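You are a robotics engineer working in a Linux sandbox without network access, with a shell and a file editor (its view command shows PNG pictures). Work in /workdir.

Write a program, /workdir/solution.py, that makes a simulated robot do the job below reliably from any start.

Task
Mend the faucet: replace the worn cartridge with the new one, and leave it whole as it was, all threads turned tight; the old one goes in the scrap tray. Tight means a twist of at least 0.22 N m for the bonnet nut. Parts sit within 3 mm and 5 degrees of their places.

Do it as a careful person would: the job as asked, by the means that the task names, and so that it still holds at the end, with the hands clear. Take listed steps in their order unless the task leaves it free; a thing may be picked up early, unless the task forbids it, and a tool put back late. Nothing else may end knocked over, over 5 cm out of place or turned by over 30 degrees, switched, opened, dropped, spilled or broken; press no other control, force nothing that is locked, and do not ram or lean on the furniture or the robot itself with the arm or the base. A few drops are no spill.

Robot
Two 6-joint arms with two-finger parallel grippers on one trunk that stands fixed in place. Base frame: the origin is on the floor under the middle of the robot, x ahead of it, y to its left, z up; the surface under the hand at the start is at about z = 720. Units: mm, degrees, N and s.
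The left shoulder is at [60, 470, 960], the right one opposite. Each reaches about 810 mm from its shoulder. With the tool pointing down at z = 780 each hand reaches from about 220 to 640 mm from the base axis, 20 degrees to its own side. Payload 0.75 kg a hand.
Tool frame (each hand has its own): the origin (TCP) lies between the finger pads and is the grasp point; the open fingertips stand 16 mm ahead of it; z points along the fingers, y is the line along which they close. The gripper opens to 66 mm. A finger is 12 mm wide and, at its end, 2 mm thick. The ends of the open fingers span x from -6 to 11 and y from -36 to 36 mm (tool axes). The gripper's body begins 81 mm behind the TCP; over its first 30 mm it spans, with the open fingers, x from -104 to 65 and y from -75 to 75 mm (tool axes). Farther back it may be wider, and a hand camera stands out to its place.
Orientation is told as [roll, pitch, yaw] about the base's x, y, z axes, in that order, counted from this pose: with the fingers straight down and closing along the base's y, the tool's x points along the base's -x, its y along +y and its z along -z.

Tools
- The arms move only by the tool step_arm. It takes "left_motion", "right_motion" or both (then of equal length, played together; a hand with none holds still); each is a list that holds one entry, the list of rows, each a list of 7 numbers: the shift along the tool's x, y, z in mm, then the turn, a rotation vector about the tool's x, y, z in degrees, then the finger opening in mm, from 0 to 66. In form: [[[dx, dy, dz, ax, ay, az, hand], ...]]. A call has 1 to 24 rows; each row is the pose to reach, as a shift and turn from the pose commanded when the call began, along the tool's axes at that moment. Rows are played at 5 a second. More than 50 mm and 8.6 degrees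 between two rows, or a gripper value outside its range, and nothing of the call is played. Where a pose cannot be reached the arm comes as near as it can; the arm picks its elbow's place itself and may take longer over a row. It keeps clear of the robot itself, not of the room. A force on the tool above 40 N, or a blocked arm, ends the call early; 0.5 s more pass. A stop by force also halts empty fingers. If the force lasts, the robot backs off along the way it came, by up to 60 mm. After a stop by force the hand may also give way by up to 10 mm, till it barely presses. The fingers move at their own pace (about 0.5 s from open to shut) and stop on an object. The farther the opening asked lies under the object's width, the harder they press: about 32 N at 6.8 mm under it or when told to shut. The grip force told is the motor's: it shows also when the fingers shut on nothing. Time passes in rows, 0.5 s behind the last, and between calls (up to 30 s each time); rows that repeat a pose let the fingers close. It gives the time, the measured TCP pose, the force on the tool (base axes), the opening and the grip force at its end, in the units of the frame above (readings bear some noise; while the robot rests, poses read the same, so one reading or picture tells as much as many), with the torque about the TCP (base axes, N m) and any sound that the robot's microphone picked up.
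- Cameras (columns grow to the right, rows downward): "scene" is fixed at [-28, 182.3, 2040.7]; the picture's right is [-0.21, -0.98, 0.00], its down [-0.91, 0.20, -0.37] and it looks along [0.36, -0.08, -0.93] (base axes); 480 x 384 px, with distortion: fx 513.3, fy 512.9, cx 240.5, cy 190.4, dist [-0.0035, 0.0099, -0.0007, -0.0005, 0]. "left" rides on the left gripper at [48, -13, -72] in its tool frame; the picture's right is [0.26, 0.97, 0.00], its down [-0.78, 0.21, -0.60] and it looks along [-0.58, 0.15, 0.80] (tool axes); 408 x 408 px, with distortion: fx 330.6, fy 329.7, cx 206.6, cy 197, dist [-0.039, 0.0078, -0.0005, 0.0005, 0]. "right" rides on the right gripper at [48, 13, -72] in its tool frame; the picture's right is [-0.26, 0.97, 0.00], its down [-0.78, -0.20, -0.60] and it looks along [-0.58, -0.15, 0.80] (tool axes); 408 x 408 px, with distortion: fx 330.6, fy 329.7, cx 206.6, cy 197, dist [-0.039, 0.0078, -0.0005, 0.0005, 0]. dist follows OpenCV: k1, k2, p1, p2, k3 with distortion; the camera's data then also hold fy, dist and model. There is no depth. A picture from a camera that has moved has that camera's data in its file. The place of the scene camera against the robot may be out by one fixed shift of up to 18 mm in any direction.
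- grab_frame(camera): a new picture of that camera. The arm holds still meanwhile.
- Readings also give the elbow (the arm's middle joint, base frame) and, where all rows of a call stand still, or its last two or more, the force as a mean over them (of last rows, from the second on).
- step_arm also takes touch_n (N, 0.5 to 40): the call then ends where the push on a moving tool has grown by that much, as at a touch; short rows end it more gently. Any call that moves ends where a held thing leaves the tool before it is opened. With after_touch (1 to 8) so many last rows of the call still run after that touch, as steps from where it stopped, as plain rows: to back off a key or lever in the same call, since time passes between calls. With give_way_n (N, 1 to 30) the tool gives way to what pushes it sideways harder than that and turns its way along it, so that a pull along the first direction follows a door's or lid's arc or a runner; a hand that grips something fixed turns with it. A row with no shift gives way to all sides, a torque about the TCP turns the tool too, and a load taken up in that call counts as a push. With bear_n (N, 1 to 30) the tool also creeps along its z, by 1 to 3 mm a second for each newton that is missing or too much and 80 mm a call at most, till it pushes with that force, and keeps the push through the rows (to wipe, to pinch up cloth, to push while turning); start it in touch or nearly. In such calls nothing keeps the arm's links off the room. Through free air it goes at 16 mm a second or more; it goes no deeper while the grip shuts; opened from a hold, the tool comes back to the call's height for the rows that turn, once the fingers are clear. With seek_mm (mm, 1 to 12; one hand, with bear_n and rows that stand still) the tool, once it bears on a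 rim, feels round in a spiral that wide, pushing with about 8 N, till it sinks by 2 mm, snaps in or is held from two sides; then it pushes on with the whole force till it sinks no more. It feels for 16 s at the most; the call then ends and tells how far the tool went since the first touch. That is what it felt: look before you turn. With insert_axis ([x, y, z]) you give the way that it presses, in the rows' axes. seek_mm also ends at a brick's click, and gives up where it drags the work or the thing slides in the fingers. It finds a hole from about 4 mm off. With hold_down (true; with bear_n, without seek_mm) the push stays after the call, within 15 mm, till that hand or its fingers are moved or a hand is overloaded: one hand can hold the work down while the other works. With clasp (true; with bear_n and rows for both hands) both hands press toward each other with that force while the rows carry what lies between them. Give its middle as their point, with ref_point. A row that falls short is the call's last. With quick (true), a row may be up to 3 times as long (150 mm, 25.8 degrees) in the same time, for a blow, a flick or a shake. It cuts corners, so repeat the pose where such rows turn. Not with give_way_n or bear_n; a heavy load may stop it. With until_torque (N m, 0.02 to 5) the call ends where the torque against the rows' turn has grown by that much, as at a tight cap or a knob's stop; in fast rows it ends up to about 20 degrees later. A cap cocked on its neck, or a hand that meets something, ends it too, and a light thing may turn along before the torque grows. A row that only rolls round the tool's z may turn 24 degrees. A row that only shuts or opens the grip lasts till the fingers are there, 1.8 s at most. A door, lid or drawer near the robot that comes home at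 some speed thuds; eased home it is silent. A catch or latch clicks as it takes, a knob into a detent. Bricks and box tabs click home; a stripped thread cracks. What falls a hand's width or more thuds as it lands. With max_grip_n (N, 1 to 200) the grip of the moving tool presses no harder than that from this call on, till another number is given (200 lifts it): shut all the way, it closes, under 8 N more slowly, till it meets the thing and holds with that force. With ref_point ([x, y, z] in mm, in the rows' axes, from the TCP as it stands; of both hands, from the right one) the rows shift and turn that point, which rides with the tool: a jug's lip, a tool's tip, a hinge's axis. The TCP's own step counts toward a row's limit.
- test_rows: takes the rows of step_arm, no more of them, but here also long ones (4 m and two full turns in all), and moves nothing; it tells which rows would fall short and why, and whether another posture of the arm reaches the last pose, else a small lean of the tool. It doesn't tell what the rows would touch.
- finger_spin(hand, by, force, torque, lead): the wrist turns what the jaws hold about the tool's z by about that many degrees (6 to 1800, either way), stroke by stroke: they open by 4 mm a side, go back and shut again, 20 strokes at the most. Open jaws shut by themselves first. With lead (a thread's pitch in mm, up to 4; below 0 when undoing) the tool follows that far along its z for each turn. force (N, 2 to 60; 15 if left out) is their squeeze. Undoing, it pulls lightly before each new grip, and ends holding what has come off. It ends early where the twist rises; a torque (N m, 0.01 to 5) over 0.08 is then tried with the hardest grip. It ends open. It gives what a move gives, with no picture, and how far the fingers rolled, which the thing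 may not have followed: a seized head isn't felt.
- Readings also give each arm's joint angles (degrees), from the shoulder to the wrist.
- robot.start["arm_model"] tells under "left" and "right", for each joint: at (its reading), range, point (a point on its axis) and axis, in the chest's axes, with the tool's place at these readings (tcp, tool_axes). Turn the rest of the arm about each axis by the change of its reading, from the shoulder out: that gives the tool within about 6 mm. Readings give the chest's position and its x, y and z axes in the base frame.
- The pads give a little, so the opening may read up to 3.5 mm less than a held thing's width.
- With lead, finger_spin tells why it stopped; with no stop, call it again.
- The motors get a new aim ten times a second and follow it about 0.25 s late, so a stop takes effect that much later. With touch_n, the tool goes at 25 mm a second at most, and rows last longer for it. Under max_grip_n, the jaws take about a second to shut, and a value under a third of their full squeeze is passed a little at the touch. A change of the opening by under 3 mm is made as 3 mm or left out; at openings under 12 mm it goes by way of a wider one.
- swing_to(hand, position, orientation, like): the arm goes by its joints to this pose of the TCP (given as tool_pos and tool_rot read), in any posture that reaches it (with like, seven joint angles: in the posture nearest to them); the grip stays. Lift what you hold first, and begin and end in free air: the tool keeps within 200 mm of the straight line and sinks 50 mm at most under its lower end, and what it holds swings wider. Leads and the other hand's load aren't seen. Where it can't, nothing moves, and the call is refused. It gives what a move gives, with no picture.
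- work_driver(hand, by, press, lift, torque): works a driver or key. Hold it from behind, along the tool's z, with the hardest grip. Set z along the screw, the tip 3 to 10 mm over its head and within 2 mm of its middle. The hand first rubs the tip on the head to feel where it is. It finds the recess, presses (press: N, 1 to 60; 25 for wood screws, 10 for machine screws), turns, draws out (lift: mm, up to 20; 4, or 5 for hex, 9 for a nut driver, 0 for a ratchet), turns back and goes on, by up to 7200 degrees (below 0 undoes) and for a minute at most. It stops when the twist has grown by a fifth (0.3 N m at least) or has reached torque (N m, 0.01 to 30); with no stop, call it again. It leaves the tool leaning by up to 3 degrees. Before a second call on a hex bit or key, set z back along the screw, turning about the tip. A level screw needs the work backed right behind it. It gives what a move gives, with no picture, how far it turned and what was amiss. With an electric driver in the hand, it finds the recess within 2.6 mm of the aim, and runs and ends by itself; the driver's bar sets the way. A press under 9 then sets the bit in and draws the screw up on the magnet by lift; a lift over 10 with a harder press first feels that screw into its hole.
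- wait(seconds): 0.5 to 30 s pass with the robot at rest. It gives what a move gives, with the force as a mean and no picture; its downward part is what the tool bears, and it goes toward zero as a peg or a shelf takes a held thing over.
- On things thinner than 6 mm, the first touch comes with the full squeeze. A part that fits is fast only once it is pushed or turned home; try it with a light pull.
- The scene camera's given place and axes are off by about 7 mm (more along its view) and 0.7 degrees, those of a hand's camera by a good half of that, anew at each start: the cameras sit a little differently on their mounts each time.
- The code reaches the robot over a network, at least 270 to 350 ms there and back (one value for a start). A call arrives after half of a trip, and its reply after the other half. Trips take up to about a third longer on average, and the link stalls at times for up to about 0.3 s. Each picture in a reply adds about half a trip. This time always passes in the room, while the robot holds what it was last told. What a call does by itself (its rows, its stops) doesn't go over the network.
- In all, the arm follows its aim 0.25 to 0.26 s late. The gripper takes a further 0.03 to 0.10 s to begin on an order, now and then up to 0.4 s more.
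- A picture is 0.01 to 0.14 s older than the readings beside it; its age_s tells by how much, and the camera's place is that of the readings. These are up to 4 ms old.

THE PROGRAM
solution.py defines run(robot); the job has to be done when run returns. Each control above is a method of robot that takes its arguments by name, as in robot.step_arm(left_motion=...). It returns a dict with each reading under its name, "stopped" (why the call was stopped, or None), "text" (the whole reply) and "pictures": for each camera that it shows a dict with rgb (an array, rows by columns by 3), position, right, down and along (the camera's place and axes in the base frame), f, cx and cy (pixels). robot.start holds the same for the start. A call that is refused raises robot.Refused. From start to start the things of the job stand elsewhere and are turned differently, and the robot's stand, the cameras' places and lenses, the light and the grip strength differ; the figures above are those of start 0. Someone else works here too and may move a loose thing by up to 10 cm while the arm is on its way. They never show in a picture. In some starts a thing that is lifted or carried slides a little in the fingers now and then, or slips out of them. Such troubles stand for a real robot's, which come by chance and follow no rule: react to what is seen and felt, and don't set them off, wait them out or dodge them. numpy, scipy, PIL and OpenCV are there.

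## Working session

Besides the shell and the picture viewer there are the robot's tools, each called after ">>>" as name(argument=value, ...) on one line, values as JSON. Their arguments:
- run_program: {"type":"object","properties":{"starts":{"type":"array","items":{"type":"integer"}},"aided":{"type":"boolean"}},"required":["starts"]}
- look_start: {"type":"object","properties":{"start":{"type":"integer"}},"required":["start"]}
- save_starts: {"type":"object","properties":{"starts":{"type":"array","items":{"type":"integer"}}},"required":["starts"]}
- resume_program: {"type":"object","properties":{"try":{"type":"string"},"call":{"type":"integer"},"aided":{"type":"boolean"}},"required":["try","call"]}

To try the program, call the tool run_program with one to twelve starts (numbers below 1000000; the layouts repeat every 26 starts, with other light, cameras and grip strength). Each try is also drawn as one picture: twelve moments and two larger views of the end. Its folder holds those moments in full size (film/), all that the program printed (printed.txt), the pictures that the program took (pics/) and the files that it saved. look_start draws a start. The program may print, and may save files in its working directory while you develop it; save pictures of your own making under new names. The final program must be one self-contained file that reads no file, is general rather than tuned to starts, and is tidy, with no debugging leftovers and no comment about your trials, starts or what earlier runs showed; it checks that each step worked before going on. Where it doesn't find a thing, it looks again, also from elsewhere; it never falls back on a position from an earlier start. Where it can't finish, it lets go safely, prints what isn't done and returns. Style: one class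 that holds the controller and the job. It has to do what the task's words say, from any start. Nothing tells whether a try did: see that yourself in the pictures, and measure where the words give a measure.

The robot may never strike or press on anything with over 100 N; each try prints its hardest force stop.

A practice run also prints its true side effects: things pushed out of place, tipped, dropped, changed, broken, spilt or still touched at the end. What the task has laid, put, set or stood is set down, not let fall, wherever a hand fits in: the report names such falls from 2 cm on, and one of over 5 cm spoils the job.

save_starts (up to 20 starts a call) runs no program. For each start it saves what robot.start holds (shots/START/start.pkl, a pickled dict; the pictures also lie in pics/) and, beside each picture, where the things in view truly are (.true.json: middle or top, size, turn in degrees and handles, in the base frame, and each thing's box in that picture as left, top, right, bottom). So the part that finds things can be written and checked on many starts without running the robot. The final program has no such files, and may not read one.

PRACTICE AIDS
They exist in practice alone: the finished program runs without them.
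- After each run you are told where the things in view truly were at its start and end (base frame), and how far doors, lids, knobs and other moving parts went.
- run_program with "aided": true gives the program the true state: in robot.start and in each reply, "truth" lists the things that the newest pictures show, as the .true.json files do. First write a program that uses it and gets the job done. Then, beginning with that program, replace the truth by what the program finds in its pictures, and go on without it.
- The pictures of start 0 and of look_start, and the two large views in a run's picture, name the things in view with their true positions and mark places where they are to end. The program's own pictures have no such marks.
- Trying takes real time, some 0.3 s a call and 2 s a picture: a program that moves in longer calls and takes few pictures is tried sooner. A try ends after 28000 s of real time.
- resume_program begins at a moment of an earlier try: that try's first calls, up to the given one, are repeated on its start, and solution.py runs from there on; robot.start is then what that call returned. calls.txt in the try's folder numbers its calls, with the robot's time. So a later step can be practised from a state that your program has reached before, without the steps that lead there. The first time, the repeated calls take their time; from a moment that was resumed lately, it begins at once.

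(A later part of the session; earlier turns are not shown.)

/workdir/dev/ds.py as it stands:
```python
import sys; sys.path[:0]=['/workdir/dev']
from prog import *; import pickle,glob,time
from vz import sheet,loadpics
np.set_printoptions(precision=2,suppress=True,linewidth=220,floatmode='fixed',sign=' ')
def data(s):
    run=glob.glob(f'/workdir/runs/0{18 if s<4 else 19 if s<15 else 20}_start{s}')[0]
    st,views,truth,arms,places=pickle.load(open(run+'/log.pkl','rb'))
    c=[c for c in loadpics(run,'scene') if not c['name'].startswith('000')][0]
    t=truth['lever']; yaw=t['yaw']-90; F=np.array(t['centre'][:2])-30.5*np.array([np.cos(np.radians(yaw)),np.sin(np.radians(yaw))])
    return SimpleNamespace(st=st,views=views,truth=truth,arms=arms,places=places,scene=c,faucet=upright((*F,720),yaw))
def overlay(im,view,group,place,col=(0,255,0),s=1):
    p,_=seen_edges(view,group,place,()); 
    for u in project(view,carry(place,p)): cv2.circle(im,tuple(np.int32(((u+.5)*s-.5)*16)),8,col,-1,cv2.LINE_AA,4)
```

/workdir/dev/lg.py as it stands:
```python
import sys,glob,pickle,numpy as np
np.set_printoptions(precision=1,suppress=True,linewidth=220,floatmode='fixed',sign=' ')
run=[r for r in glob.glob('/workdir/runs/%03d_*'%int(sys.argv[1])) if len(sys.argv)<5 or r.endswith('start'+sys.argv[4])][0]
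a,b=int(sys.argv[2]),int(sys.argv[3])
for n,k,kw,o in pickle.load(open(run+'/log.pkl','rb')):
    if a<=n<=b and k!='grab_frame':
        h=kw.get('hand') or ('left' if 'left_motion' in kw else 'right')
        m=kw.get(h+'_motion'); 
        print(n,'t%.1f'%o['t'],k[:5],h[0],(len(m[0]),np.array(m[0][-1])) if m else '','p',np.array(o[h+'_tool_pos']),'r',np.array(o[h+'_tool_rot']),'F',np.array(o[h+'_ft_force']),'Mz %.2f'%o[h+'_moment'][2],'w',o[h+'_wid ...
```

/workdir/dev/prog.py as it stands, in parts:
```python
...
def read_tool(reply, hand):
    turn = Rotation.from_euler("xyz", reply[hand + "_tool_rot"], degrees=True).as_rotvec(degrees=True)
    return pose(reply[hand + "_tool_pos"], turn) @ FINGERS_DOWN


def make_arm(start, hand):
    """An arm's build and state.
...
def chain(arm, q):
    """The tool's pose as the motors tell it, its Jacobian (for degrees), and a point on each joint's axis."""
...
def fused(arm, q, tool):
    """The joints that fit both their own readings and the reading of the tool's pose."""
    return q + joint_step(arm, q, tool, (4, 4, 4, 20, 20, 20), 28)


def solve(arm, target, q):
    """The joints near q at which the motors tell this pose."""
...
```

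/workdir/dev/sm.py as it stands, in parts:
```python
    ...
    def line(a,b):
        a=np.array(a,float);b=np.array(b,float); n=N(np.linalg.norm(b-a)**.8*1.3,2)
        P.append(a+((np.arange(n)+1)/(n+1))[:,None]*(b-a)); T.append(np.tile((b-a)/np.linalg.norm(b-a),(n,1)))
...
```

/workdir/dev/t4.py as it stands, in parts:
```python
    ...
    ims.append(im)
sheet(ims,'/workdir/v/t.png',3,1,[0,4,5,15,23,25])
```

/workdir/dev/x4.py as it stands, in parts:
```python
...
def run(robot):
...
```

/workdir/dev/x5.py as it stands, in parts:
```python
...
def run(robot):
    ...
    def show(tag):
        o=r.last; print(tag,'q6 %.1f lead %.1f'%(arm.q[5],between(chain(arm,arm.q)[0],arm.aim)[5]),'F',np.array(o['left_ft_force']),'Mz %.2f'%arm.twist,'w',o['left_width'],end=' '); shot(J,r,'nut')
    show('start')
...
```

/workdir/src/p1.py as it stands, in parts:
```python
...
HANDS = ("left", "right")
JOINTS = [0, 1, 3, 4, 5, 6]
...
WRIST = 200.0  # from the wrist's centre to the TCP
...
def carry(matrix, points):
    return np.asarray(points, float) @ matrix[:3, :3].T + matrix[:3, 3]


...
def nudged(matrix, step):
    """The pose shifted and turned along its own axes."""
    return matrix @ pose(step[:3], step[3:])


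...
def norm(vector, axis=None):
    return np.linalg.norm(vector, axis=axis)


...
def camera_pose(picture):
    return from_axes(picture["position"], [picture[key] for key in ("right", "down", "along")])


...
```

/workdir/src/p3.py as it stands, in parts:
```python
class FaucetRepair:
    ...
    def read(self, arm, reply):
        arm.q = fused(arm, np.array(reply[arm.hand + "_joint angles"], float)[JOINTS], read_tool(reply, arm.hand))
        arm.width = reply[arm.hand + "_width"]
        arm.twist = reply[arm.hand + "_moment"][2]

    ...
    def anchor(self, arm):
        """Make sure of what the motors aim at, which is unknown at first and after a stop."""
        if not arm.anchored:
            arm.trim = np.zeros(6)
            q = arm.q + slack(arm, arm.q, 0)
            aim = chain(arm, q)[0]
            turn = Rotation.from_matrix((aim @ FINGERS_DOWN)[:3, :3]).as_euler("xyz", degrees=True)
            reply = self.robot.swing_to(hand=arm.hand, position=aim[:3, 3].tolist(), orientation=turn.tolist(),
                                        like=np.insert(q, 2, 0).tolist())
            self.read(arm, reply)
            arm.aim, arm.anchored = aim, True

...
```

>>> run_program(starts=[0,1,2,3,5,6], aided=true)

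```text
start 0: the program ran to its end; ended at 837 s after 394 calls; force stops 0; side effects: faucet dome is still touched; picture: runs/027_start0/film.png
truly, at the start (base frame, mm): new cartridge middle [472.0, 15.0, 758.0], turned 68.0 degrees; trim dome middle [403.0, 120.0, 856.0], turned -45.0 degrees; faucet lever middle [381.0, 98.0, 892.0], turned -45.0 degrees; scrap tray top [529.0, -123.0, 724.0], turned 45.0 degrees; scrap tray middle [529.0, -123.0, 734.0], turned 45.0 degrees; faucet leaflet middle [621.0, 336.0, 853.0], turned -64.0 degrees
truly, at the end (base frame, mm): new cartridge middle [402.0, 119.0, 853.0], turned -45.0 degrees; bonnet nut middle [403.0, 120.0, 852.0], turned -178.0 degrees; trim dome middle [403.0, 120.0, 907.0], turned 134.0 degrees; faucet lever middle [305.0, 346.0, 739.0], turned -117.0 degrees; worn cartridge middle [517.0, -135.0, 763.0], turned -53.0 degrees; scrap tray top [529.0, -123.0, 724.0], turned 45.0 degrees; faucet leaflet middle [621.0, 336.0, 853.0], turned -64.0 degrees; scrap tray middle [529.0, -123.0, 734.0], turned 45.0 degrees
158.6 twist -0.03
 356-357 t731 settle l off [ 0.90 -0.49  1.23  0.46  0.08 -0.22]
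 357-358 t733 grip l w 50.0 hold [  1.03   0.00 -24.41  -0.30   0.31 -82.21]
 358-359 t736 roll l 70 True q6 90.3 twist 0.11
 359-360 t740 roll l 70 True q6 20.1 twist 0.10
 360-361 t745 roll l 70 True q6 -50.2 twist 0.07
 361-362 t751 roll l 70 True q6 -120.0 twist 0.11
 362-363 t754 roll l 22 True q6 -141.9 twist 0.07
 363-364 t756 let_go l 
 364-365 t760 roll l -302 True q6 158.4 twist -0.01
 365-367 t763 settle l off [-0.32  0.81  0.56  0.54  0.14 -0.13]
 367-368 t765 grip l w 50.3 hold [ -0.71   0.00 -22.43  -0.35   0.43 -82.29]
 368-369 t772 roll l 70 True q6 89.9 twist 0.04
 369-370 t778 roll l 70 True q6 20.0 twist 0.05
 370-371 t784 roll l 70 True q6 -50.0 twist 0.12
   >> 372 step_arm stopped in row 10 (left hand): the torque grew by the amount asked; the commanded pose is now the measured one ['stopped in row 10 (left hand): the torque grew by the amount asked; the commanded pose is now the measured one']
 371-372 t787 roll l 70 False q6 -74.9 twist -0.29
 372-373 t788 roll l 2 True q6 -74.9 twist 0.02
 373-374 t789 roll l 2 True q6 -75.1 twist 0.39
 374-375 t790 roll l 2 True q6 -75.8 twist 0.54
 375-376 t791 roll l 2 True q6 -77.1 twist 0.55
 372-376 t791 nip_up l True twist 0.55
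 376-377 t793 let_go l 
=== state 379 ('dome', 'faucet')
 379-379 t797 plan  ('dome', 'faucet') left tool [ 461.65  280.38  744.96] tilt 0 -> faucet
 384-385 t816 sight l dome True | est-true [ 6.02  1.65  0.29] yaw 125/-56 tilt 0/0
 386-386 t820 settle l off [-1.29  1.05  0.56  0.13  0.05 -0.09]
 387-387 t822 settle l off [-0.75 -0.02  0.95 -0.05  0.09 -0.05]
 387-388 t823 grip l w 55.9 hold [ -0.03   0.00 -26.18  -0.15  -0.08  -0.44]
 389-390 t826 check_hold l w 55.9 hold [ -0.20  -0.05 -26.06  -0.16  -0.14  -0.47] | est-true [ 5.63  2.35  0.35] yaw 125/-56 tilt 0/0
 393-394 check_hold RAISES the dome is not seen in the fingers
Traceback (most recent call last):
  File "solution.py", line 1372, in run
    save(J,r,STEPS[J.done]); J.bring(*STEPS[J.done]); J.done+=1
                             ~~~~~~~^^^^^^^^^^^^^^^^
  File "solution.py", line 1352, in bring
    self.fit(arm)
    ~~~~~~~~^^^^^
  File "solution.py", line 1273, in fit
    self.check_hold(arm)
    ~~~~~~~~~~~~~~~^^^^^
  File "<string>", line 8, in g
  File "solution.py", line 1091, in check_hold
    raise RuntimeError("the %s is not seen in the fingers" % NAMES[arm.held])
RuntimeError: the dome is not seen in the fingers

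start 1: the program ran to its end; ended at 367 s after 177 calls; force stops 0; side effects: faucet worn is still touched; picture: runs/027_start1/film.png
truly, at the start (base frame, mm): new cartridge middle [480.0, 8.0, 758.0], turned -52.0 degrees; trim dome middle [403.0, 120.0, 856.0], turned -45.0 degrees; faucet lever middle [381.0, 98.0, 892.0], turned -45.0 degrees; scrap tray top [513.0, -130.0, 724.0], turned -70.0 degrees; scrap tray middle [513.0, -130.0, 734.0], turned -70.0 degrees
truly, at the end (base frame, mm): new cartridge middle [480.0, 8.0, 758.0], turned -52.0 degrees; bonnet nut middle [421.0, 349.0, 731.0], turned -2.0 degrees; trim dome middle [490.0, 279.0, 736.0], turned -114.0 degrees; faucet lever middle [305.0, 346.0, 739.0], turned -119.0 degrees; worn cartridge middle [403.0, 118.0, 871.0], turned -45.0 degrees; scrap tray top [513.0, -130.0, 724.0], turned -70.0 degrees; scrap tray middle [513.0, -130.0, 734.0], turned -70.0 degrees; faucet leaflet middle [708.0, 317.0, 853.0], turned -57.0 degrees
True q6 151.0 twist 0.01
 120-121 t273 let_go l 
 121-122 t277 roll l 310 True q6 -158.4 twist 0.04
 122-123 t279 settle l off [ 0.01  0.00  0.54  0.41 -0.07 -0.11]
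 123-124 t280 grip l w 49.9 hold [ -0.23   0.00 -26.30   0.42  -0.05  70.00]
 124-125 t286 roll l -310 True q6 150.7 twist -0.05
 125-126 t288 let_go l 
 126-127 t289 roll l 60 True q6 91.8 twist 0.03
 127-127 t289 settle l off [-0.07 -0.51  1.66  0.35  0.05  0.59]
 127-128 t291 grip l w 50.4 hold [  0.02   0.00 -27.46   0.34   0.48 179.73]
 128-133 t297 bear l most 30 used 1.5 True left 0.7 off [ 0.91 -0.11 -0.41  0.07 -0.09  0.14]
 134-135 t299 check_hold l w 50.4 hold [ -0.04  -0.11 -23.13   0.45   0.62 167.47] | est-true [-0.88 -3.77 -0.39] yaw -148/151 tilt 1/0
 139-140 t311 check_hold l w 50.4 hold [ -0.01  -0.20 -23.09   0.27   0.96 165.88] | est-true [ 1.78 -3.63  0.31] yaw 147/87 tilt 0/0
 141-148 t322 bear l most 3 used 3.0 True left 7.8 off [ 1.94 -1.00  7.94 -0.10 -0.63 -0.21]
 148-149 t324 let_go l 
 150-151 t326 sight l nut True | est-true [ 1.87 -4.43  0.55] yaw 148/88 tilt 0/0
=== state 151 ('worn', 'tray')
 151-151 t326 plan  ('worn', 'tray') left tool [ 402.75  116.21  883.50] tilt 0 -> (np.float64(296.4689973130969), np.float64(10.352350638030543), np.float64(720.0))
 154-154 t334 sight_faucet l [-0.04 -0.08 -0.29 -0.01 -0.04  0.10]
 154-154 t334 calibrate l [-0.00 -0.09 -0.30  1.19 -0.24 -0.15  0.00  0.00 -0.45 -0.14  0.27 -0.00  1.13  1.34  5.47  0.02  0.03 -0.17] n=18 F [ 402.70  116.22] -135.1
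 155-155 t338 settle l off [ 0.08  0.44  0.81 -0.01 -0.21 -0.00]
 156-157 t341 settle l off [ 0.18  0.17  0.72 -0.46 -0.25 -0.02]
 157-158 t343 grip l w 9.0 hold [  -0.43    0.00  -69.57    0.08    0.70 -179.95]
   >> 176 step_arm stopped in row 2 (left hand): the arm was blocked; the commanded pose is now the measured one ['stopped in row 2 (left hand): the arm was blocked; the commanded pose is now the measured one']
 158-177 t367 bear l most 30 used 13.1 False left 20.0 off [  1.58  -1.35 -19.97   0.29   0.10  -0.01]
Traceback (most recent call last):
  File "solution.py", line 1372, in run
    save(J,r,STEPS[J.done]); J.bring(*STEPS[J.done]); J.done+=1
                             ~~~~~~~^^^^^^^^^^^^^^^^
  File "solution.py", line 1350, in bring
    arm, target = self.pick(name, goal)
                  ~~~~~~~~~^^^^^^^^^^^^
  File "solution.py", line 1228, in pick
    raise RuntimeError("the %s does not come off" % NAMES[name])
RuntimeError: the worn cartridge does not come off

start 2: the program ran to its end; ended at 463 s after 223 calls; force stops 0; side effects: none; picture: runs/027_start2/film.png
truly, at the start (base frame, mm): new cartridge middle [474.0, 20.0, 758.0], turned 44.0 degrees; trim dome middle [520.0, 150.0, 856.0], turned -90.0 degrees; faucet lever middle [489.0, 150.0, 892.0], turned -90.0 degrees; scrap tray top [510.0, -140.0, 724.0], turned -90.0 degrees; scrap tray middle [510.0, -140.0, 734.0], turned -90.0 degrees
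truly, at the end (base frame, mm): new cartridge middle [474.0, 20.0, 758.0], turned 44.0 degrees; bonnet nut middle [344.0, 323.0, 731.0], turned 52.0 degrees; trim dome middle [345.0, 198.0, 736.0], turned -134.0 degrees; faucet lever middle [512.0, 428.0, 739.0], turned -96.0 degrees; worn cartridge middle [513.0, -139.0, 763.0], turned -54.0 degrees; scrap tray top [510.0, -140.0, 724.0], turned -90.0 degrees; scrap tray middle [510.0, -140.0, 734.0], turned -90.0 degrees; faucet leaflet middle [797.0, 127.0, 853.0], turned -92.0 degrees
-4.55 -0.89] yaw -179/0 tilt 1/0
 178-179 t372 check_hold l w 8.8 hold [   1.33   -0.33  -68.17    0.69   -0.33 -179.86] | est-true [-5.24 -3.15 -1.50] yaw 121/-59 tilt 1/1
 180-186 t382 bear l most 3 used 3.0 True left 6.9 off [-0.09 -0.03  7.08 -0.38 -0.29 -0.12]
 186-187 t384 let_go l 
 188-189 t387 sight l worn True | est-true [-4.78 -3.56 -1.26] yaw 121/-59 tilt 0/0
 189-189 t387 plan  ('worn', 'tray') right tool [340.97  -4.81 788.44] tilt 0 -> tray
 195-196 t407 sight r worn True | est-true [-2.96 -4.96 -1.33] yaw 121/-59 tilt 0/0
 197-197 t410 settle r off [ 0.34 -0.92  1.00 -0.04  0.11 -0.14]
 198-198 t412 settle r off [ 0.25 -0.76  0.49 -0.08  0.04 -0.07]
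 198-199 t414 grip r w 8.8 hold [  -0.33    0.00  -69.71    0.05   -0.44 -180.00]
 200-201 t416 check_hold r w 8.8 hold [ -0.71  -0.88 -68.27  -1.85   1.70 179.22] | est-true [-2.56 -4.43  0.41] yaw 120/-60 tilt 1/0
 205-206 t428 sight r tray True | est-true [ 0.21 -2.35 -4.88] yaw 91/0 tilt 0/0
 207-208 t431 check_hold r w 8.8 hold [ -0.95  -0.59 -67.80  -1.30   0.92 178.45] | est-true [-3.12 -3.96  0.00] yaw -145/36 tilt 1/2
 209-214 t441 bear r most 3 used 3.0 True left 12.7 off [ 0.12 -0.03 13.12  0.14 -0.32  0.08]
 214-215 t442 let_go r 
 216-217 t445 sight r worn True | est-true [-3.22 -3.40 -2.26] yaw -144/36 tilt 0/0
=== state 217 ('new', 'faucet')
 217-217 t445 plan  ('new', 'faucet') left tool [ 466.00   41.74  788.85] tilt 10 -> (np.float64(341.51528411447754), np.float64(-4.766927789214833), np.float64(720.0))
 222-223 t462 sight l new True | est-true [-4.84 -4.19 -0.51] yaw -46/134 tilt 0/0
 223-223 plan RAISES neither arm can bring the new cartridge to the faucet
Traceback (most recent call last):
  File "solution.py", line 1372, in run
    save(J,r,STEPS[J.done]); J.bring(*STEPS[J.done]); J.done+=1
                             ~~~~~~~^^^^^^^^^^^^^^^^
  File "solution.py", line 1350, in bring
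    arm, target = self.pick(name, goal)
                  ~~~~~~~~~^^^^^^^^^^^^
  File "solution.py", line 1220, in pick
    arm, tool, target = self.approach(name, goal)
                        ~~~~~~~~~~~~~^^^^^^^^^^^^
  File "solution.py", line 1206, in approach
    arm, tool, hover, target = self.plan(name, goal)
                               ~~~~~~~~~^^^^^^^^^^^^
  File "<string>", line 8, in g
  File "solution.py", line 1178, in plan
    raise RuntimeError("neither arm can bring the %s to the %s" % (NAMES[name], goal))
RuntimeError: neither arm can bring the new cartridge to the faucet

start 3: the program ran to its end; ended at 340 s after 167 calls; force stops 0; side effects: faucet worn is still touched; picture: runs/027_start3/film.png
truly, at the start (base frame, mm): new cartridge middle [335.0, -27.0, 758.0], turned -76.0 degrees; trim dome middle [403.0, 120.0, 856.0], turned -45.0 degrees; faucet lever middle [381.0, 98.0, 892.0], turned -45.0 degrees; scrap tray top [542.0, -99.0, 724.0], turned 151.0 degrees; scrap tray middle [542.0, -99.0, 734.0], turned 151.0 degrees; faucet leaflet middle [610.0, 411.0, 853.0], turned -47.0 degrees
truly, at the end (base frame, mm): new cartridge middle [335.0, -27.0, 758.0], turned -76.0 degrees; bonnet nut middle [333.0, 260.0, 731.0], turned 72.0 degrees; trim dome middle [493.0, 278.0, 736.0], turned -114.0 degrees; faucet lever middle [323.0, 360.0, 739.0], turned -113.0 degrees; worn cartridge middle [403.0, 118.0, 873.0], turned -45.0 degrees; scrap tray top [542.0, -99.0, 724.0], turned 151.0 degrees; scrap tray middle [542.0, -99.0, 734.0], turned 151.0 degrees; faucet leaflet middle [610.0, 411.0, 853.0], turned -47.0 degrees
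244 roll l 310 True q6 -150.8 twist -0.03
 110-110 t244 settle l off [ 0.46 -0.64  0.51 -0.13 -0.30  0.65]
 110-111 t246 grip l w 49.1 hold [  0.59   0.00 -25.78  -0.15  -0.27  59.97]
 111-112 t252 roll l -310 True q6 158.0 twist 0.05
 112-113 t253 let_go l 
 113-114 t257 roll l 310 True q6 -150.9 twist 0.02
 114-114 t257 settle l off [ 0.58 -0.53  0.90 -0.07 -0.37  0.48]
 114-115 t259 grip l w 49.9 hold [  0.88   0.00 -26.43  -0.20  -0.38  60.25]
 115-116 t265 roll l -310 True q6 158.0 twist -0.02
 116-117 t266 let_go l 
 117-118 t268 roll l 70 True q6 89.0 twist -0.02
 118-118 t268 settle l off [ 0.54 -0.87  1.78 -0.21 -0.38  0.47]
 118-119 t270 grip l w 50.3 hold [  0.01   0.00 -26.86   0.31  -0.48 179.88]
 119-122 t273 bear l most 30 used 0.0 True left -0.4 off [ 0.28 -0.53  1.34 -0.33 -0.21  0.05]
 123-124 t276 check_hold l w 50.3 hold [  0.23   0.06 -22.45   0.24  -0.53 169.57] | est-true [-3.06 -1.72  0.21] yaw -145/152 tilt 0/0
 127-128 t284 check_hold l w 50.3 hold [  0.23   0.06 -22.51   0.37  -0.32 167.27] | est-true [-3.70 -0.67  0.13] yaw -141/159 tilt 0/0
 129-136 t296 bear l most 3 used 3.0 True left 5.8 off [ 0.86 -0.88  5.86 -0.20 -0.27  0.01]
 136-137 t297 let_go l 
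 138-139 t300 sight l nut True | est-true [-2.82 -0.70  0.44] yaw -138/162 tilt 0/0
=== state 139 ('worn', 'tray')
 139-139 t300 plan  ('worn', 'tray') left tool [ 399.52  118.74  883.50] tilt 0 -> (np.float64(275.76411945316676), np.float64(-4.988339276819929), np.float64(720.0))
 142-142 t306 sight_faucet l [-0.20  0.32  0.46  0.09  0.12  0.07]
 142-142 t306 calibrate l [ 0.00  0.25 -0.23  0.18  1.10  2.41 -0.00  0.00 -0.51  0.13 -0.07 -0.00  0.91  2.98  1.20 -0.34 -0.14 -0.07] n=18 F [ 399.58  118.73] -135.0
 143-143 t309 settle l off [ 0.14 -1.02  0.12  0.10  0.05 -0.10]
 144-144 t311 settle l off [ 0.16 -0.19  0.88  0.08  0.04  0.15]
 144-145 t313 grip l w 9.0 hold [  0.08   0.00 -70.11   0.01   0.11 179.84]
 145-167 t340 bear l most 30 used 15.4 False left 17.4 off [  1.68  -2.58 -17.33   0.14   0.07   0.06]
Traceback (most recent call last):
  File "solution.py", line 1372, in run
    save(J,r,STEPS[J.done]); J.bring(*STEPS[J.done]); J.done+=1
                             ~~~~~~~^^^^^^^^^^^^^^^^
  File "solution.py", line 1350, in bring
    arm, target = self.pick(name, goal)
                  ~~~~~~~~~^^^^^^^^^^^^
  File "solution.py", line 1228, in pick
    raise RuntimeError("the %s does not come off" % NAMES[name])
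RuntimeError: the worn cartridge does not come off

start 5: the program ran to its end; ended at 728 s after 346 calls; force stops 0; side effects: none; picture: runs/027_start5/film.png
truly, at the start (base frame, mm): new cartridge middle [395.0, -177.0, 758.0], turned 148.0 degrees; trim dome middle [420.0, -50.0, 856.0], turned -90.0 degrees; faucet lever middle [389.0, -50.0, 892.0], turned -90.0 degrees; scrap tray top [410.0, -340.0, 724.0], turned -90.0 degrees; scrap tray middle [410.0, -340.0, 734.0], turned -90.0 degrees
truly, at the end (base frame, mm): new cartridge middle [419.0, -50.0, 853.0], turned -91.0 degrees; trim dome middle [420.0, -50.0, 856.0], turned -67.0 degrees; faucet lever middle [389.0, -50.0, 892.0], turned -90.0 degrees; worn cartridge middle [413.0, -338.0, 763.0], turned -70.0 degrees; scrap tray top [410.0, -340.0, 724.0], turned -90.0 degrees; scrap tray middle [410.0, -340.0, 734.0], turned -90.0 degrees
stopped in row 6 (right hand): the torque grew by the amount asked; the commanded pose is now the measured one']
 270-271 t597 roll r 70 False q6 72.4 twist -0.41
 271-272 t598 roll r 2 True q6 72.2 twist 0.00
 272-273 t600 roll r 2 True q6 72.2 twist 0.34
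 273-274 t601 roll r 2 True q6 73.0 twist 0.56
 274-275 t602 roll r 2 True q6 74.1 twist 0.61
 271-275 t602 nip_up r True twist 0.61
 275-276 t603 let_go r 
=== state 278 ('dome', 'faucet')
 278-278 t607 plan  ('dome', 'faucet') right tool [ 514.60 -276.14  744.32] tilt 0 -> faucet
 280-281 t613 sight r dome True | est-true [-6.75 -1.66 -0.50] yaw -156/24 tilt 0/0
 282-282 t616 settle r off [-0.77  0.24  0.68  0.07  0.02 -0.03]
 283-286 t624 settle r off [ 0.79  0.60  1.18 -0.02  0.05  0.30]
 286-287 t625 grip r w 55.6 hold [  -1.00    0.00  -26.68    0.02   -0.08 -156.26]
 288-289 t628 check_hold r w 55.6 hold [  -0.49    0.21  -26.70   -0.11    0.13 -156.33] | est-true [-6.50 -1.03 -0.35] yaw -156/24 tilt 0/0
 292-293 t636 check_hold r w 55.6 hold [  -0.53    0.19  -26.69   -0.27    0.11 -156.21] | est-true [-5.43 -0.86 -0.16] yaw -157/24 tilt 0/0
 294-295 t641 settle r off [-0.12 -0.36 -0.48 -0.08 -0.01  0.14]
 295-300 t648 bear r most 4 used 0.0 True left -0.8 off [-0.35  0.18 -0.82  0.04  0.12  0.19]
 293-300 t648 enter r True
   >> 305 step_arm None ['heard: snap']
 300-306 t655 bear r most 28 used 5.1 True left 2.2 off [ 0.03  0.13  2.46  0.20 -0.22  0.07]
 306-307 t657 let_go r 
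=== state 308 ('lever', 'faucet')
 308-308 t660 plan  ('lever', 'faucet') right tool [ 489.68 -200.22  740.66] tilt 0 -> faucet
 311-312 t668 sight r lever True | est-true [-6.02 -1.32 -0.46] yaw -147/33 tilt 0/0
 313-313 t670 settle r off [-0.60 -0.58  0.52 -0.11  0.06 -0.18]
 314-314 t673 settle r off [ 0.21 -0.07  0.74 -0.05 -0.02 -0.17]
 314-315 t674 grip r w 43.0 hold [  -0.31    0.00  -21.92   -0.20   -0.06 -179.79]
 316-317 t676 check_hold r w 43.0 hold [  0.44   0.21 -22.44  -0.92  -0.58 179.11] | est-true [-5.31 -0.93 -1.18] yaw -148/32 tilt 1/0
 320-321 t685 check_hold r w 43.0 hold [ -0.10  -0.05 -22.17   0.05   0.37 178.77] | est-true [-5.36 -0.45 -0.33] yaw 179/0 tilt 1/1
 322-328 t698 settle r off [ 0.26 -0.19  0.10  0.09 -0.32  0.08]
 328-333 t705 bear r most 4 used 0.0 True left 0.9 off [-0.31 -1.07  0.73 -0.17  0.01 -0.05]
 321-333 t705 enter r True
   >> 341 step_arm None ['heard: snap']
 333-342 t716 bear r most 28 used 7.2 True left 2.0 off [ 0.01 -0.08  2.39  0.13 -0.24 -0.12]
 342-343 t718 let_go r

start 6: the program ran to its end; ended at 365 s after 178 calls; force stops 0; side effects: faucet worn is still touched; picture: runs/027_start6/film.png
truly, at the start (base frame, mm): new cartridge middle [462.0, -9.0, 758.0], turned -175.0 degrees; trim dome middle [403.0, 120.0, 856.0], turned -45.0 degrees; faucet lever middle [381.0, 98.0, 892.0], turned -45.0 degrees; scrap tray top [502.0, -139.0, 724.0], turned -136.0 degrees; scrap tray middle [502.0, -139.0, 734.0], turned -136.0 degrees; faucet leaflet middle [563.0, 420.0, 853.0], turned -47.0 degrees
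truly, at the end (base frame, mm): new cartridge middle [462.0, -9.0, 758.0], turned -175.0 degrees; bonnet nut middle [421.0, 312.0, 731.0], turned -6.0 degrees; trim dome middle [494.0, 243.0, 736.0], turned -118.0 degrees; faucet lever middle [306.0, 346.0, 739.0], turned -117.0 degrees; worn cartridge middle [403.0, 118.0, 870.0], turned -45.0 degrees; scrap tray top [502.0, -139.0, 724.0], turned -136.0 degrees; scrap tray middle [502.0, -139.0, 734.0], turned -136.0 degrees; faucet leaflet middle [563.0, 420.0, 853.0], turned -47.0 degrees
310 True q6 -150.0 twist 0.06
 118-118 t260 settle l off [ 0.70 -0.38 -1.05 -0.25 -0.31  0.96]
 118-119 t262 grip l w 49.0 hold [  0.86   0.00 -23.70  -0.39  -0.29  59.49]
 119-120 t267 roll l -310 True q6 158.2 twist 0.02
 120-121 t268 let_go l 
 121-122 t272 roll l 310 True q6 -150.6 twist 0.02
 122-123 t274 settle l off [ 0.81  0.71  0.27 -0.18 -0.38  0.01]
 123-124 t276 grip l w 50.2 hold [  0.11   0.00 -25.78  -0.40  -0.29  60.14]
 124-125 t282 roll l -310 True q6 158.8 twist 0.01
 125-126 t283 let_go l 
 126-127 t285 roll l 70 True q6 89.5 twist -0.01
 127-127 t285 settle l off [-0.27 -0.36  1.60 -0.17 -0.25  0.41]
 127-128 t287 grip l w 50.2 hold [  0.35   0.00 -27.27   0.09  -0.49 179.99]
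 128-134 t294 bear l most 30 used 0.0 True left 1.0 off [-0.47 -0.17 -1.04  0.10  0.02  0.02]
 135-136 t297 check_hold l w 50.2 hold [  0.11   0.05 -22.94   0.58  -0.74 167.84] | est-true [-8.88  0.76 -0.71] yaw -147/152 tilt 1/1
 140-141 t308 check_hold l w 50.2 hold [  0.09   0.02 -22.95   0.81  -0.63 167.03] | est-true [-8.77  0.75 -0.38] yaw 143/83 tilt 0/0
 142-149 t320 bear l most 3 used 3.0 True left 6.9 off [ 0.83 -0.25  7.51 -0.03 -0.28 -0.00]
 149-150 t321 let_go l 
 151-152 t324 sight l nut True | est-true [-9.45  0.99  0.02] yaw 144/84 tilt 0/0
=== state 152 ('worn', 'tray')
 152-152 t324 plan  ('worn', 'tray') left tool [ 393.95  120.94  883.50] tilt 0 -> (np.float64(305.5110510507112), np.float64(-2.7640600682228325), np.float64(719.9999999999991))
 156-156 t334 sight_faucet l [-0.03  0.02 -0.17  0.02  0.01  0.03]
 156-156 t334 calibrate l [-0.00  0.02  0.32 -0.44  2.23  2.05  0.00 -0.00 -0.54  0.18 -0.15  0.00  0.02  1.88  2.44  0.36  0.26 -0.02] n=18 F [ 393.94  120.95] -135.0
 157-157 t337 settle l off [-0.38 -0.48  1.51 -0.01 -0.04 -0.08]
 158-158 t339 settle l off [-0.72  0.23  0.60 -0.13 -0.02 -0.08]
 158-159 t340 grip l w 9.0 hold [   0.45    0.00  -69.97    0.12    0.13 -179.92]
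 159-178 t365 bear l most 30 used 15.4 False left 20.5 off [  1.30  -1.98 -21.14  -0.05   0.19   0.09]
Traceback (most recent call last):
  File "solution.py", line 1372, in run
    save(J,r,STEPS[J.done]); J.bring(*STEPS[J.done]); J.done+=1
                             ~~~~~~~^^^^^^^^^^^^^^^^
  File "solution.py", line 1350, in bring
    arm, target = self.pick(name, goal)
                  ~~~~~~~~~^^^^^^^^^^^^
  File "solution.py", line 1228, in pick
    raise RuntimeError("the %s does not come off" % NAMES[name])
RuntimeError: the worn cartridge does not come off
```

```bash
cd /workdir; python dev/lg.py 27 158 177 1; echo; python dev/lg.py 27 145 167 3; echo;  python dev/lg.py 27 159 178 6; grep -h "most 30\|most 28" runs/027_start[025]/printed.txt
```

```text
158 t342.9 step_ l (2, array([ 0.0,  0.0,  0.0,  0.0,  0.0,  0.0,  0.0])) p [ 404.3  121.6  883.2] r [ 0.1 -1.4 44.6] F [ 0.4 -1.0 -0.4] Mz 0.01 w 9.0 
159 t344.3 step_ l (2, array([ 0.8, -0.4, -0.2, -0.9, -0.2, -0.1,  0.0])) p [ 404.2  121.7  883.4] r [ 0.4 -1.4 44.6] F [-7.6  8.2 -3.6] Mz 0.00 w 9.0 
160 t345.5 step_ l (2, array([ -0.7,  -3.2, -20.7,   2.4,  -0.0,  -0.1,   0.0])) p [ 403.4  122.2  885.0] r [ 0.8 -1.4 44.6] F [ -3.7   1.9 -15.3] Mz 0.00 w 9.0 
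161 t346.8 step_ l (2, array([-0.1,  0.0, -1.5, -0.0,  0.1, -0.0,  0.0])) p [ 403.4  122.1  885.5] r [ 0.8 -1.4 44.6] F [ -4.0   1.8 -21.6] Mz 0.01 w 9.0 
162 t348.1 step_ l (2, array([-0.4, -1.6, -6.0,  0.7, -0.0, -0.0,  0.0])) p [ 403.6  121.6  887.9] r [ 1.0 -1.4 44.5] F [ -5.2   4.9 -21.0] Mz 0.01 w 9.0 
163 t349.3 step_ l (2, array([-0.7,  0.0, -2.1, -0.0,  0.0, -0.1,  0.0])) p [ 403.8  121.8  889.1] r [ 1.0 -1.4 44.5] F [ -5.2   4.6 -21.9] Mz -0.01 w 9.0 
164 t350.6 step_ l (2, array([ 0.5, -0.7, -1.4,  0.2,  0.0,  0.0,  0.0])) p [ 404.0  121.5  891.0] r [ 1.1 -1.5 44.5] F [ -6.5   6.0 -21.1] Mz -0.03 w 9.0 
165 t351.8 step_ l (2, array([-0.0, -0.8, -2.0,  0.2,  0.0, -0.0,  0.0])) p [ 404.0  121.4  891.5] r [ 1.1 -1.5 44.7] F [ -4.2   4.4 -20.9] Mz -0.06 w 9.0 
166 t353.0 step_ l (2, array([-0.4, -1.7, -6.2,  0.8, -0.1,  0.3,  0.0])) p [ 404.1  121.2  891.7] r [ 1.0 -1.5 44.7] F [  3.9  -2.5 -19.5] Mz 0.00 w 9.0 
167 t354.2 step_ l (2, array([-0.9, -1.6, -6.8,  0.8, -0.1,  0.0,  0.0])) p [ 404.2  121.0  892.2] r [ 1.0 -1.5 44.6] F [  3.3  -3.1 -22.2] Mz 0.05 w 9.0 
168 t355.4 step_ l (2, array([-0.4, -1.8, -8.1,  0.9, -0.1, -0.2,  0.0])) p [ 404.7  120.6  894.3] r [ 1.0 -1.6 44.5] F [  6.6  -8.1 -23.2] Mz -0.01 w 9.0 
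169 t356.7 step_ l (2, array([-0.0, -0.4, -2.0,  0.1,  0.1, -0.1,  0.0])) p [ 404.8  120.4  894.8] r [ 0.9 -1.6 44.5] F [  1.9  -2.0 -26.6] Mz -0.08 w 9.0 
170 t358.0 step_ l (2, array([-0.6, -2.1, -8.9,  1.0, -0.1, -0.0,  0.0])) p [ 404.9  120.1  897.2] r [ 0.9 -1.6 44.6] F [  6.2  -6.9 -26.3] Mz -0.03 w 9.0 
171 t359.3 step_ l (2, array([-0.5, -0.4, -2.3,  0.1, -0.0,  0.1,  0.0])) p [ 405.0  119.9  897.6] r [ 0.9 -1.6 44.6] F [  1.1  -2.3 -28.6] Mz -0.01 w 9.0 
172 t360.5 step_ l (2, array([-0.3, -0.7, -3.5,  0.3, -0.0, -0.0,  0.0])) p [ 405.4  119.6  899.6] r [ 0.9 -1.6 44.6] F [  8.3 -10.4 -25.2] Mz 0.02 w 9.0 
173 t361.7 step_ l (2, array([ 0.1,  0.0, -0.4, -0.1,  0.0, -0.0,  0.0])) p [ 405.5  119.5  899.9] r [ 0.8 -1.6 44.6] F [ 10.0 -13.1 -25.3] Mz 0.00 w 9.0 
174 t362.9 step_ l (2, array([-0.1, -0.2, -2.0,  0.1, -0.0, -0.0,  0.0])) p [ 405.3  119.4  900.2] r [ 0.8 -1.6 44.6] F [  6.2  -8.9 -27.8] Mz 0.00 w 9.0 
175 t364.2 step_ l (2, array([-0.1,  0.1, -0.2, -0.0, -0.0, -0.0,  0.0])) p [ 405.4  119.3  900.6] r [ 0.8 -1.6 44.6] F [  6.7  -9.0 -27.3] Mz -0.07 w 9.0 
176 t365.7 step_ l (2, array([-0.1, -0.2, -2.3,  0.1, -0.0, -0.0,  0.0])) p [ 405.9  119.7  901.0] r [ 0.8 -1.6 44.7] F [ 2.6 -1.5  2.0] Mz 0.02 w 9.0 stopped in row 2 (left hand): the arm was blocked;
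177 t366.7 step_ l (1, array([ -0.2,  -2.6, -15.0,   1.8,   0.1,  -0.1,   0.0])) p [ 405.7  119.6  901.0] r [ 0.8 -1.6 44.7] F [ -1.5   1.1 -11.2] Mz -0.06 w 9.0 

145 t312.9 step_ l (2, array([ 0.0,  0.0,  0.0,  0.0,  0.0,  0.0,  0.0])) p [ 402.1  116.7  886.4] r [-1.1  0.0 42.7] F [-2.8  1.6  0.0] Mz 0.00 w 9.0 
146 t314.1 step_ l (2, array([ -0.2,  -2.6, -16.9,   1.3,  -0.0,   0.2,   0.0])) p [ 401.2  117.3  887.2] r [-0.7  0.0 42.4] F [  3.5  -3.0 -11.2] Mz -0.03 w 9.0 
147 t315.3 step_ l (2, array([-0.2, -2.8, -5.8,  0.9, -0.0, -0.4,  0.0])) p [ 401.3  117.3  887.4] r [-0.8  0.0 42.6] F [  5.0  -4.6 -11.5] Mz -0.06 w 9.0 
148 t316.6 step_ l (2, array([ 0.0, -1.6, -5.4,  0.6, -0.0,  0.3,  0.0])) p [ 401.2  117.2  887.9] r [-0.8 -0.1 42.7] F [ -1.0   1.2 -14.9] Mz 0.00 w 9.0 
149 t317.8 step_ l (2, array([-0.5, -2.0, -6.2,  0.8,  0.0,  0.0,  0.0])) p [ 401.5  116.9  889.8] r [-0.8 -0.1 42.7] F [ -1.5   1.7 -19.9] Mz -0.03 w 9.0 
150 t319.0 step_ l (2, array([ 0.1, -0.1, -2.0,  0.0,  0.1, -0.0,  0.0])) p [ 401.8  116.7  891.1] r [-0.8 -0.1 42.7] F [ -2.0   1.9 -20.8] Mz 0.02 w 9.0 
151 t320.2 step_ l (2, array([ 0.0, -0.4, -1.3,  0.1, -0.0,  0.0,  0.0])) p [ 401.9  116.7  891.8] r [-0.8 -0.1 42.7] F [  1.2  -1.2 -20.7] Mz -0.02 w 9.0 
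152 t321.5 step_ l (2, array([-0.0, -2.4, -7.1,  0.9, -0.0,  0.0,  0.0])) p [ 402.2  116.4  893.7] r [-0.8 -0.1 42.7] F [  6.3  -6.5 -18.8] Mz 0.00 w 9.0 
153 t322.7 step_ l (2, array([-0.0,  0.1, -1.9, -0.0,  0.0, -0.0,  0.0])) p [ 402.4  116.2  894.2] r [-0.9 -0.1 42.7] F [  1.6  -2.3 -21.0] Mz 0.02 w 9.0 
154 t323.9 step_ l (2, array([-0.1, -2.3, -7.9,  0.9, -0.0,  0.0,  0.0])) p [ 402.4  116.2  895.0] r [-0.9 -0.1 42.7] F [  4.9  -5.6 -23.6] Mz -0.01 w 9.0 
155 t325.2 step_ l (2, array([-0.0, -0.2, -1.2,  0.0, -0.0, -0.0,  0.0])) p [ 402.6  115.9  896.5] r [-0.9 -0.1 42.7] F [  1.8  -2.8 -24.1] Mz -0.01 w 9.0 
156 t326.4 step_ l (2, array([-0.1, -0.3, -1.4,  0.1, -0.0, -0.0,  0.0])) p [ 402.7  115.7  898.1] r [-0.8 -0.1 42.7] F [  0.9  -0.7 -24.8] Mz -0.01 w 9.0 
157 t327.6 step_ l (2, array([-0.1, -0.6, -1.5,  0.2, -0.1,  0.0,  0.0])) p [ 402.9  115.6  899.6] r [-0.8 -0.1 42.7] F [  0.7  -0.7 -24.8] Mz 0.00 w 9.0 
158 t328.9 step_ l (2, array([ 0.0, -0.1, -1.7,  0.0,  0.0,  0.0,  0.0])) p [ 402.9  115.8  900.8] r [-0.8 -0.1 42.7] F [  5.6  -7.0 -23.1] Mz 0.03 w 9.0 
159 t330.1 step_ l (2, array([ 0.1, -0.0, -1.2, -0.0,  0.0,  0.0,  0.0])) p [ 402.9  115.8  901.3] r [-0.8 -0.1 42.7] F [  5.3  -4.9 -24.0] Mz -0.01 w 9.0 
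160 t331.3 step_ l (2, array([-0.1, -2.8, -8.9,  1.1, -0.0,  0.0,  0.0])) p [ 403.3  115.0  903.6] r [-0.8 -0.1 42.7] F [  9.9 -10.3 -24.1] Mz 0.04 w 9.0 
161 t332.6 step_ l (2, array([-0.1, -0.1, -2.4,  0.0,  0.0, -0.0,  0.0])) p [ 403.4  114.9  904.0] r [-0.9 -0.2 42.6] F [  5.7  -6.8 -25.6] Mz -0.02 w 9.0 
162 t333.8 step_ l (2, array([-0.1, -0.5, -1.7,  0.2,  0.0, -0.0,  0.0])) p [ 403.5  114.9  904.6] r [-0.9 -0.2 42.6] F [  4.7  -5.7 -26.0] Mz -0.05 w 9.0 
163 t335.0 step_ l (2, array([ 0.0, -0.0, -0.3,  0.0,  0.0,  0.0,  0.0])) p [ 403.7  114.7  905.1] r [-1.0 -0.2 42.7] F [  5.6  -6.1 -25.3] Mz 0.00 w 9.0 
164 t336.3 step_ l (2, array([ 0.1, -0.1, -0.9,  0.0, -0.0,  0.0,  0.0])) p [ 403.8  114.6  905.6] r [-1.0 -0.2 42.7] F [  6.9  -6.3 -26.0] Mz -0.04 w 9.4 
165 t337.5 step_ l (2, array([ 0.0,  0.1, -0.3, -0.0,  0.0,  0.0,  0.0])) p [ 403.9  114.6  906.1] r [-1.0 -0.1 42.7] F [  8.8  -9.9 -25.1] Mz 0.00 w 9.4 
166 t338.8 step_ l (2, array([ 0.0, -0.1, -0.5,  0.0, -0.0,  0.0,  0.0])) p [ 403.9  114.6  906.6] r [-1.1 -0.1 42.7] F [  5.5  -6.5 -25.6] Mz 0.01 w 9.4 
167 t340.0 step_ l (2, array([ 1.4, 17.5, 54.6, -7.3,  0.0, -0.2,  0.0])) p [ 403.8  114.6  906.5] r [-1.0 -0.1 42.6] F [-0.1 -0.1 -2.1] Mz 0.03 w 9.4 

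159 t340.5 step_ l (2, array([ 0.0,  0.0,  0.0,  0.0,  0.0,  0.0,  0.0])) p [ 398.6  113.0  887.2] r [-2.7  0.7 43.0] F [-4.2  4.4  0.7] Mz 0.00 w 9.0 
160 t341.8 step_ l (2, array([ -0.3,  -3.1, -15.1,   1.1,  -0.1,  -0.1,   0.0])) p [ 398.2  113.1  888.8] r [-2.4  0.6 43.0] F [ -7.9   9.8 -14.3] Mz 0.02 w 9.0 
161 t343.1 step_ l (2, array([-0.4, -0.4, -3.6,  0.2,  0.1,  0.0,  0.0])) p [ 398.0  113.1  889.6] r [-2.3  0.6 43.0] F [ -6.7   6.1 -15.2] Mz 0.01 w 9.0 
162 t344.3 step_ l (2, array([ 0.0, -1.8, -5.5,  0.6,  0.0, -0.0,  0.0])) p [ 398.3  113.2  889.9] r [-2.3  0.8 43.0] F [ -2.4   2.1 -19.2] Mz -0.01 w 9.0 
163 t345.6 step_ l (2, array([ 0.6, -2.0, -5.5,  0.7, -0.2, -0.0,  0.0])) p [ 398.5  113.3  891.3] r [-2.3  0.8 43.0] F [ -5.8   4.5 -21.3] Mz 0.05 w 9.0 
164 t346.9 step_ l (2, array([ 0.1, -0.1, -1.2,  0.0,  0.0,  0.0,  0.0])) p [ 398.4  113.3  892.0] r [-2.2  0.8 43.0] F [ -4.6   5.1 -21.7] Mz 0.02 w 9.0 
165 t348.2 step_ l (2, array([ 0.1, -3.0, -6.7,  1.0,  0.0, -0.0,  0.0])) p [ 398.8  113.0  893.1] r [-2.3  0.7 43.0] F [ -4.3   4.2 -21.3] Mz 0.03 w 9.0 
166 t349.5 step_ l (2, array([ 0.1,  0.4, -1.3, -0.1,  0.1, -0.0,  0.0])) p [ 399.0  112.7  893.8] r [-2.3  0.6 43.0] F [ -2.2   2.2 -21.8] Mz 0.02 w 9.0 
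167 t350.7 step_ l (2, array([ 0.2, -2.4, -7.0,  0.9,  0.1, -0.0,  0.0])) p [ 399.2  112.7  895.7] r [-2.3  0.6 43.0] F [  1.8  -1.1 -22.6] Mz -0.03 w 9.0 
168 t352.0 step_ l (2, array([ 0.2, -0.6, -1.9,  0.2,  0.1, -0.0,  0.0])) p [ 399.3  112.5  896.2] r [-2.3  0.6 43.0] F [  2.2  -2.2 -22.5] Mz 0.00 w 9.0 
169 t353.2 step_ l (2, array([ 0.2, -2.7, -8.1,  1.0,  0.0, -0.0,  0.0])) p [ 400.1  111.9  898.1] r [-2.4  0.7 43.2] F [  1.6  -2.6 -25.3] Mz -0.02 w 9.0 
170 t354.4 step_ l (2, array([ 0.0, -0.3, -2.0,  0.1, -0.1,  0.3,  0.0])) p [ 400.2  111.7  898.6] r [-2.5  0.6 43.2] F [  5.6  -5.2 -24.5] Mz -0.01 w 9.0 
171 t355.7 step_ l (2, array([ 0.3, -2.9, -9.2,  1.1,  0.1, -0.0,  0.0])) p [ 400.1  111.7  899.5] r [-2.5  0.6 43.2] F [  9.6  -9.2 -26.2] Mz 0.02 w 9.0 
172 t357.0 step_ l (2, array([ 0.0, -1.2, -3.6,  0.4,  0.0, -0.0,  0.0])) p [ 400.5  111.5  901.9] r [-2.4  0.6 43.2] F [  8.2  -7.0 -28.0] Mz 0.02 w 9.0 
173 t358.3 step_ l (2, array([-0.0,  0.2,  0.9, -0.2, -0.1,  0.0,  0.0])) p [ 400.6  111.4  902.2] r [-2.4  0.7 43.2] F [ 11.8 -11.7 -24.5] Mz -0.03 w 9.0 
174 t359.5 step_ l (2, array([ 0.0, -0.2, -2.0,  0.1, -0.0,  0.0,  0.0])) p [ 400.7  111.4  902.6] r [-2.5  0.7 43.2] F [  8.5  -7.8 -26.0] Mz -0.01 w 9.0 
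175 t360.8 step_ l (2, array([ 0.1, -0.4, -2.0,  0.2,  0.0,  0.0,  0.0])) p [ 400.8  111.4  903.1] r [-2.5  0.7 43.2] F [  3.9  -3.0 -28.8] Mz -0.04 w 9.0 
176 t362.0 step_ l (2, array([ 0.1, -0.2, -0.5,  0.0,  0.0,  0.0,  0.0])) p [ 400.7  111.4  903.7] r [-2.5  0.7 43.2] F [  3.4  -3.9 -29.3] Mz -0.05 w 9.0 
177 t363.3 step_ l (2, array([-0.0, -0.1, -0.6,  0.0, -0.0, -0.0,  0.0])) p [ 400.7  111.3  904.1] r [-2.5  0.7 43.2] F [  3.6  -2.6 -28.7] Mz -0.02 w 9.0 
178 t364.7 step_ l (2, array([-0.9, 21.1, 55.7, -7.4,  0.0, -0.3,  0.0])) p [ 400.6  111.0  903.7] r [-2.5  0.8 43.2] F [ 10.2 -10.8   5.6] Mz -0.03 w 9.0 
  35-44 t111 bear l most 30 used 0.0 True left 0.7 off [-0.41 -0.01 -0.16  0.11  0.01  0.05]
  70-76 t168 bear l most 30 used 0.0 True left 0.4 off [-1.03  0.45 -0.21  0.08  0.16  0.07]
 127-133 t303 bear l most 30 used 0.0 True left 0.7 off [-0.67 -0.61 -0.09 -0.02  0.06  0.10]
 158-184 t390 bear l most 30 used 15.4 False left -41.8 off [ 6.56 -7.54 42.65 -4.03 -3.81  0.14]
 288-304 t623 bear l most 28 used 12.3 True left 0.9 off [ 0.29  1.13  0.82  0.01 -0.07 -0.03]
  34-40 t106 bear l most 30 used 0.0 True left -0.1 off [-0.29  0.27 -0.24 -0.02 -0.03  0.03]
  63-67 t152 bear l most 30 used 1.5 True left -2.9 off [ 0.79 -0.43  1.26 -0.33 -0.49  0.08]
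 127-132 t294 bear l most 30 used 0.0 True left -2.2 off [-1.43  0.72 -1.58  0.17  0.40 -0.21]
 157-173 t361 bear l most 30 used 5.1 True left -13.5 off [ 0.99 -0.93 12.95 -0.90 -1.51  0.12]
  35-40 t107 bear r most 30 used 1.5 True left 0.5 off [ 1.77  1.23  2.04  0.28 -0.44 -0.11]
  64-68 t156 bear r most 30 used 1.5 True left 0.2 off [ 1.08  1.70  0.10  0.49 -0.25  0.02]
 114-117 t273 bear r most 30 used 0.0 True left -0.6 off [ 0.34  0.16  3.18 -0.02 -0.14 -0.15]
 140-152 t331 bear r most 30 used 3.2 True left -11.6 off [ 2.03  1.64 13.27  1.33 -1.21  0.01]
 201-214 t450 bear r most 28 used 7.2 True left 0.8 off [-0.23 -0.48  1.47  0.17 -0.14  0.07]
 300-306 t655 bear r most 28 used 5.1 True left 2.2 off [ 0.03  0.13  2.46  0.20 -0.22  0.07]
 333-342 t716 bear r most 28 used 7.2 True left 2.0 off [ 0.01 -0.08  2.39  0.13 -0.24 -0.12]
```

```bash
cd /workdir/dev; cat > t5.py <<'E'
from ds import *
import glob
def collect(run):
    s=int(run.split('start')[1]); st=pickle.load(open('/workdir/shots/%d/start.pkl'%s,'rb')); A={h:make_arm(st,h) for h in HANDS}; aims={}; rows=[]; lastq={}
    for n,k,kw,o in pickle.load(open(run+'/log.pkl','rb')):
        if k=='swing_to':
            h=kw['hand']; aims[h]=read_tool({h+'_tool_pos':kw['position'],h+'_tool_rot':kw['orientation']},h)
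        elif k=='step_arm':
            h='left' if 'left_motion' in kw else 'right'; arm=A[h]
            if o['stopped']: aims[h]=None
            if aims.get(h) is None: continue
            aims[h]=nudged(aims[h],np.array(kw[h+'_motion'][0][-1][:6]))
            q=fused(arm,np.array(o[h+'_joint angles'])[JOINTS],read_tool(o,h)); qa=solve(arm,aims[h],q)
            Jc=chain(arm,q)[1]; tau=np.degrees(Jc[:3]).T@np.array(o[h+'_ft_force'])/1000+Jc[3:].T@np.array(o[h+'_moment'])
            out=norm((carry(chain(arm,q)[0],(0,0,-WRIST))-arm.shoulder)[:2])/500
            rows.append(np.r_[s,qa-q,-tau,out,q-lastq.get(h,q)]); lastq[h]=q
    return np.array(rows)
R=[collect(r) for r in sorted(glob.glob('/workdir/runs/027_*'))]
im=np.full((900,1500,3),255,np.uint8); cols=[(255,0,0),(0,160,0),(0,0,255),(200,120,0),(160,0,160),(0,150,150)]
for k,(j,sx,sy) in enumerate(((1,30,12),(2,80,20),(4,150,60),(0,300,150),(3,300,200),(5,80,250))):
    ox,oy=250+500*(k%3),225+450*(k//3)
    cv2.line(im,(ox-240,oy),(ox+240,oy),(0,0,0),1); cv2.line(im,(ox,oy-215),(ox,oy+215),(0,0,0),1); cv2.putText(im,'J%d x%d/deg y%d/Nm'%(j,sx,sy),(ox-240,oy-200),0,.5,(0,0,0))
    for rows,c in zip(R,cols):
        for r in rows: cv2.circle(im,(int(ox+r[1+j]*sx),int(oy-r[7+j]*sy)),2,c,-1)
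cv2.imwrite('/workdir/v/t.png',im)
for rows in R:
    for j in (1,2):
        m=rows[:,13]>.9; A=np.c_[rows[m,1+j],np.ones(m.sum())]; c=np.linalg.lstsq(A,rows[m,7+j],rcond=None)[0]; print(int(rows[0,0]),j,c,end='   ')
    print()
E
python t5.py
```

```text
0 1 [ 2.38  3.64]   0 2 [ 3.67  1.07]   
1 1 [ 2.42  3.10]   1 2 [ 3.84  0.65]   
2 1 [ 2.60  3.97]   2 2 [ 3.83  2.15]   
3 1 [ 2.34  3.23]   3 2 [ 4.32  1.38]   
5 1 [ 2.92  4.37]   5 2 [ 4.41  1.69]   
6 1 [ 2.53  3.22]   6 2 [ 4.17  1.32]   
```

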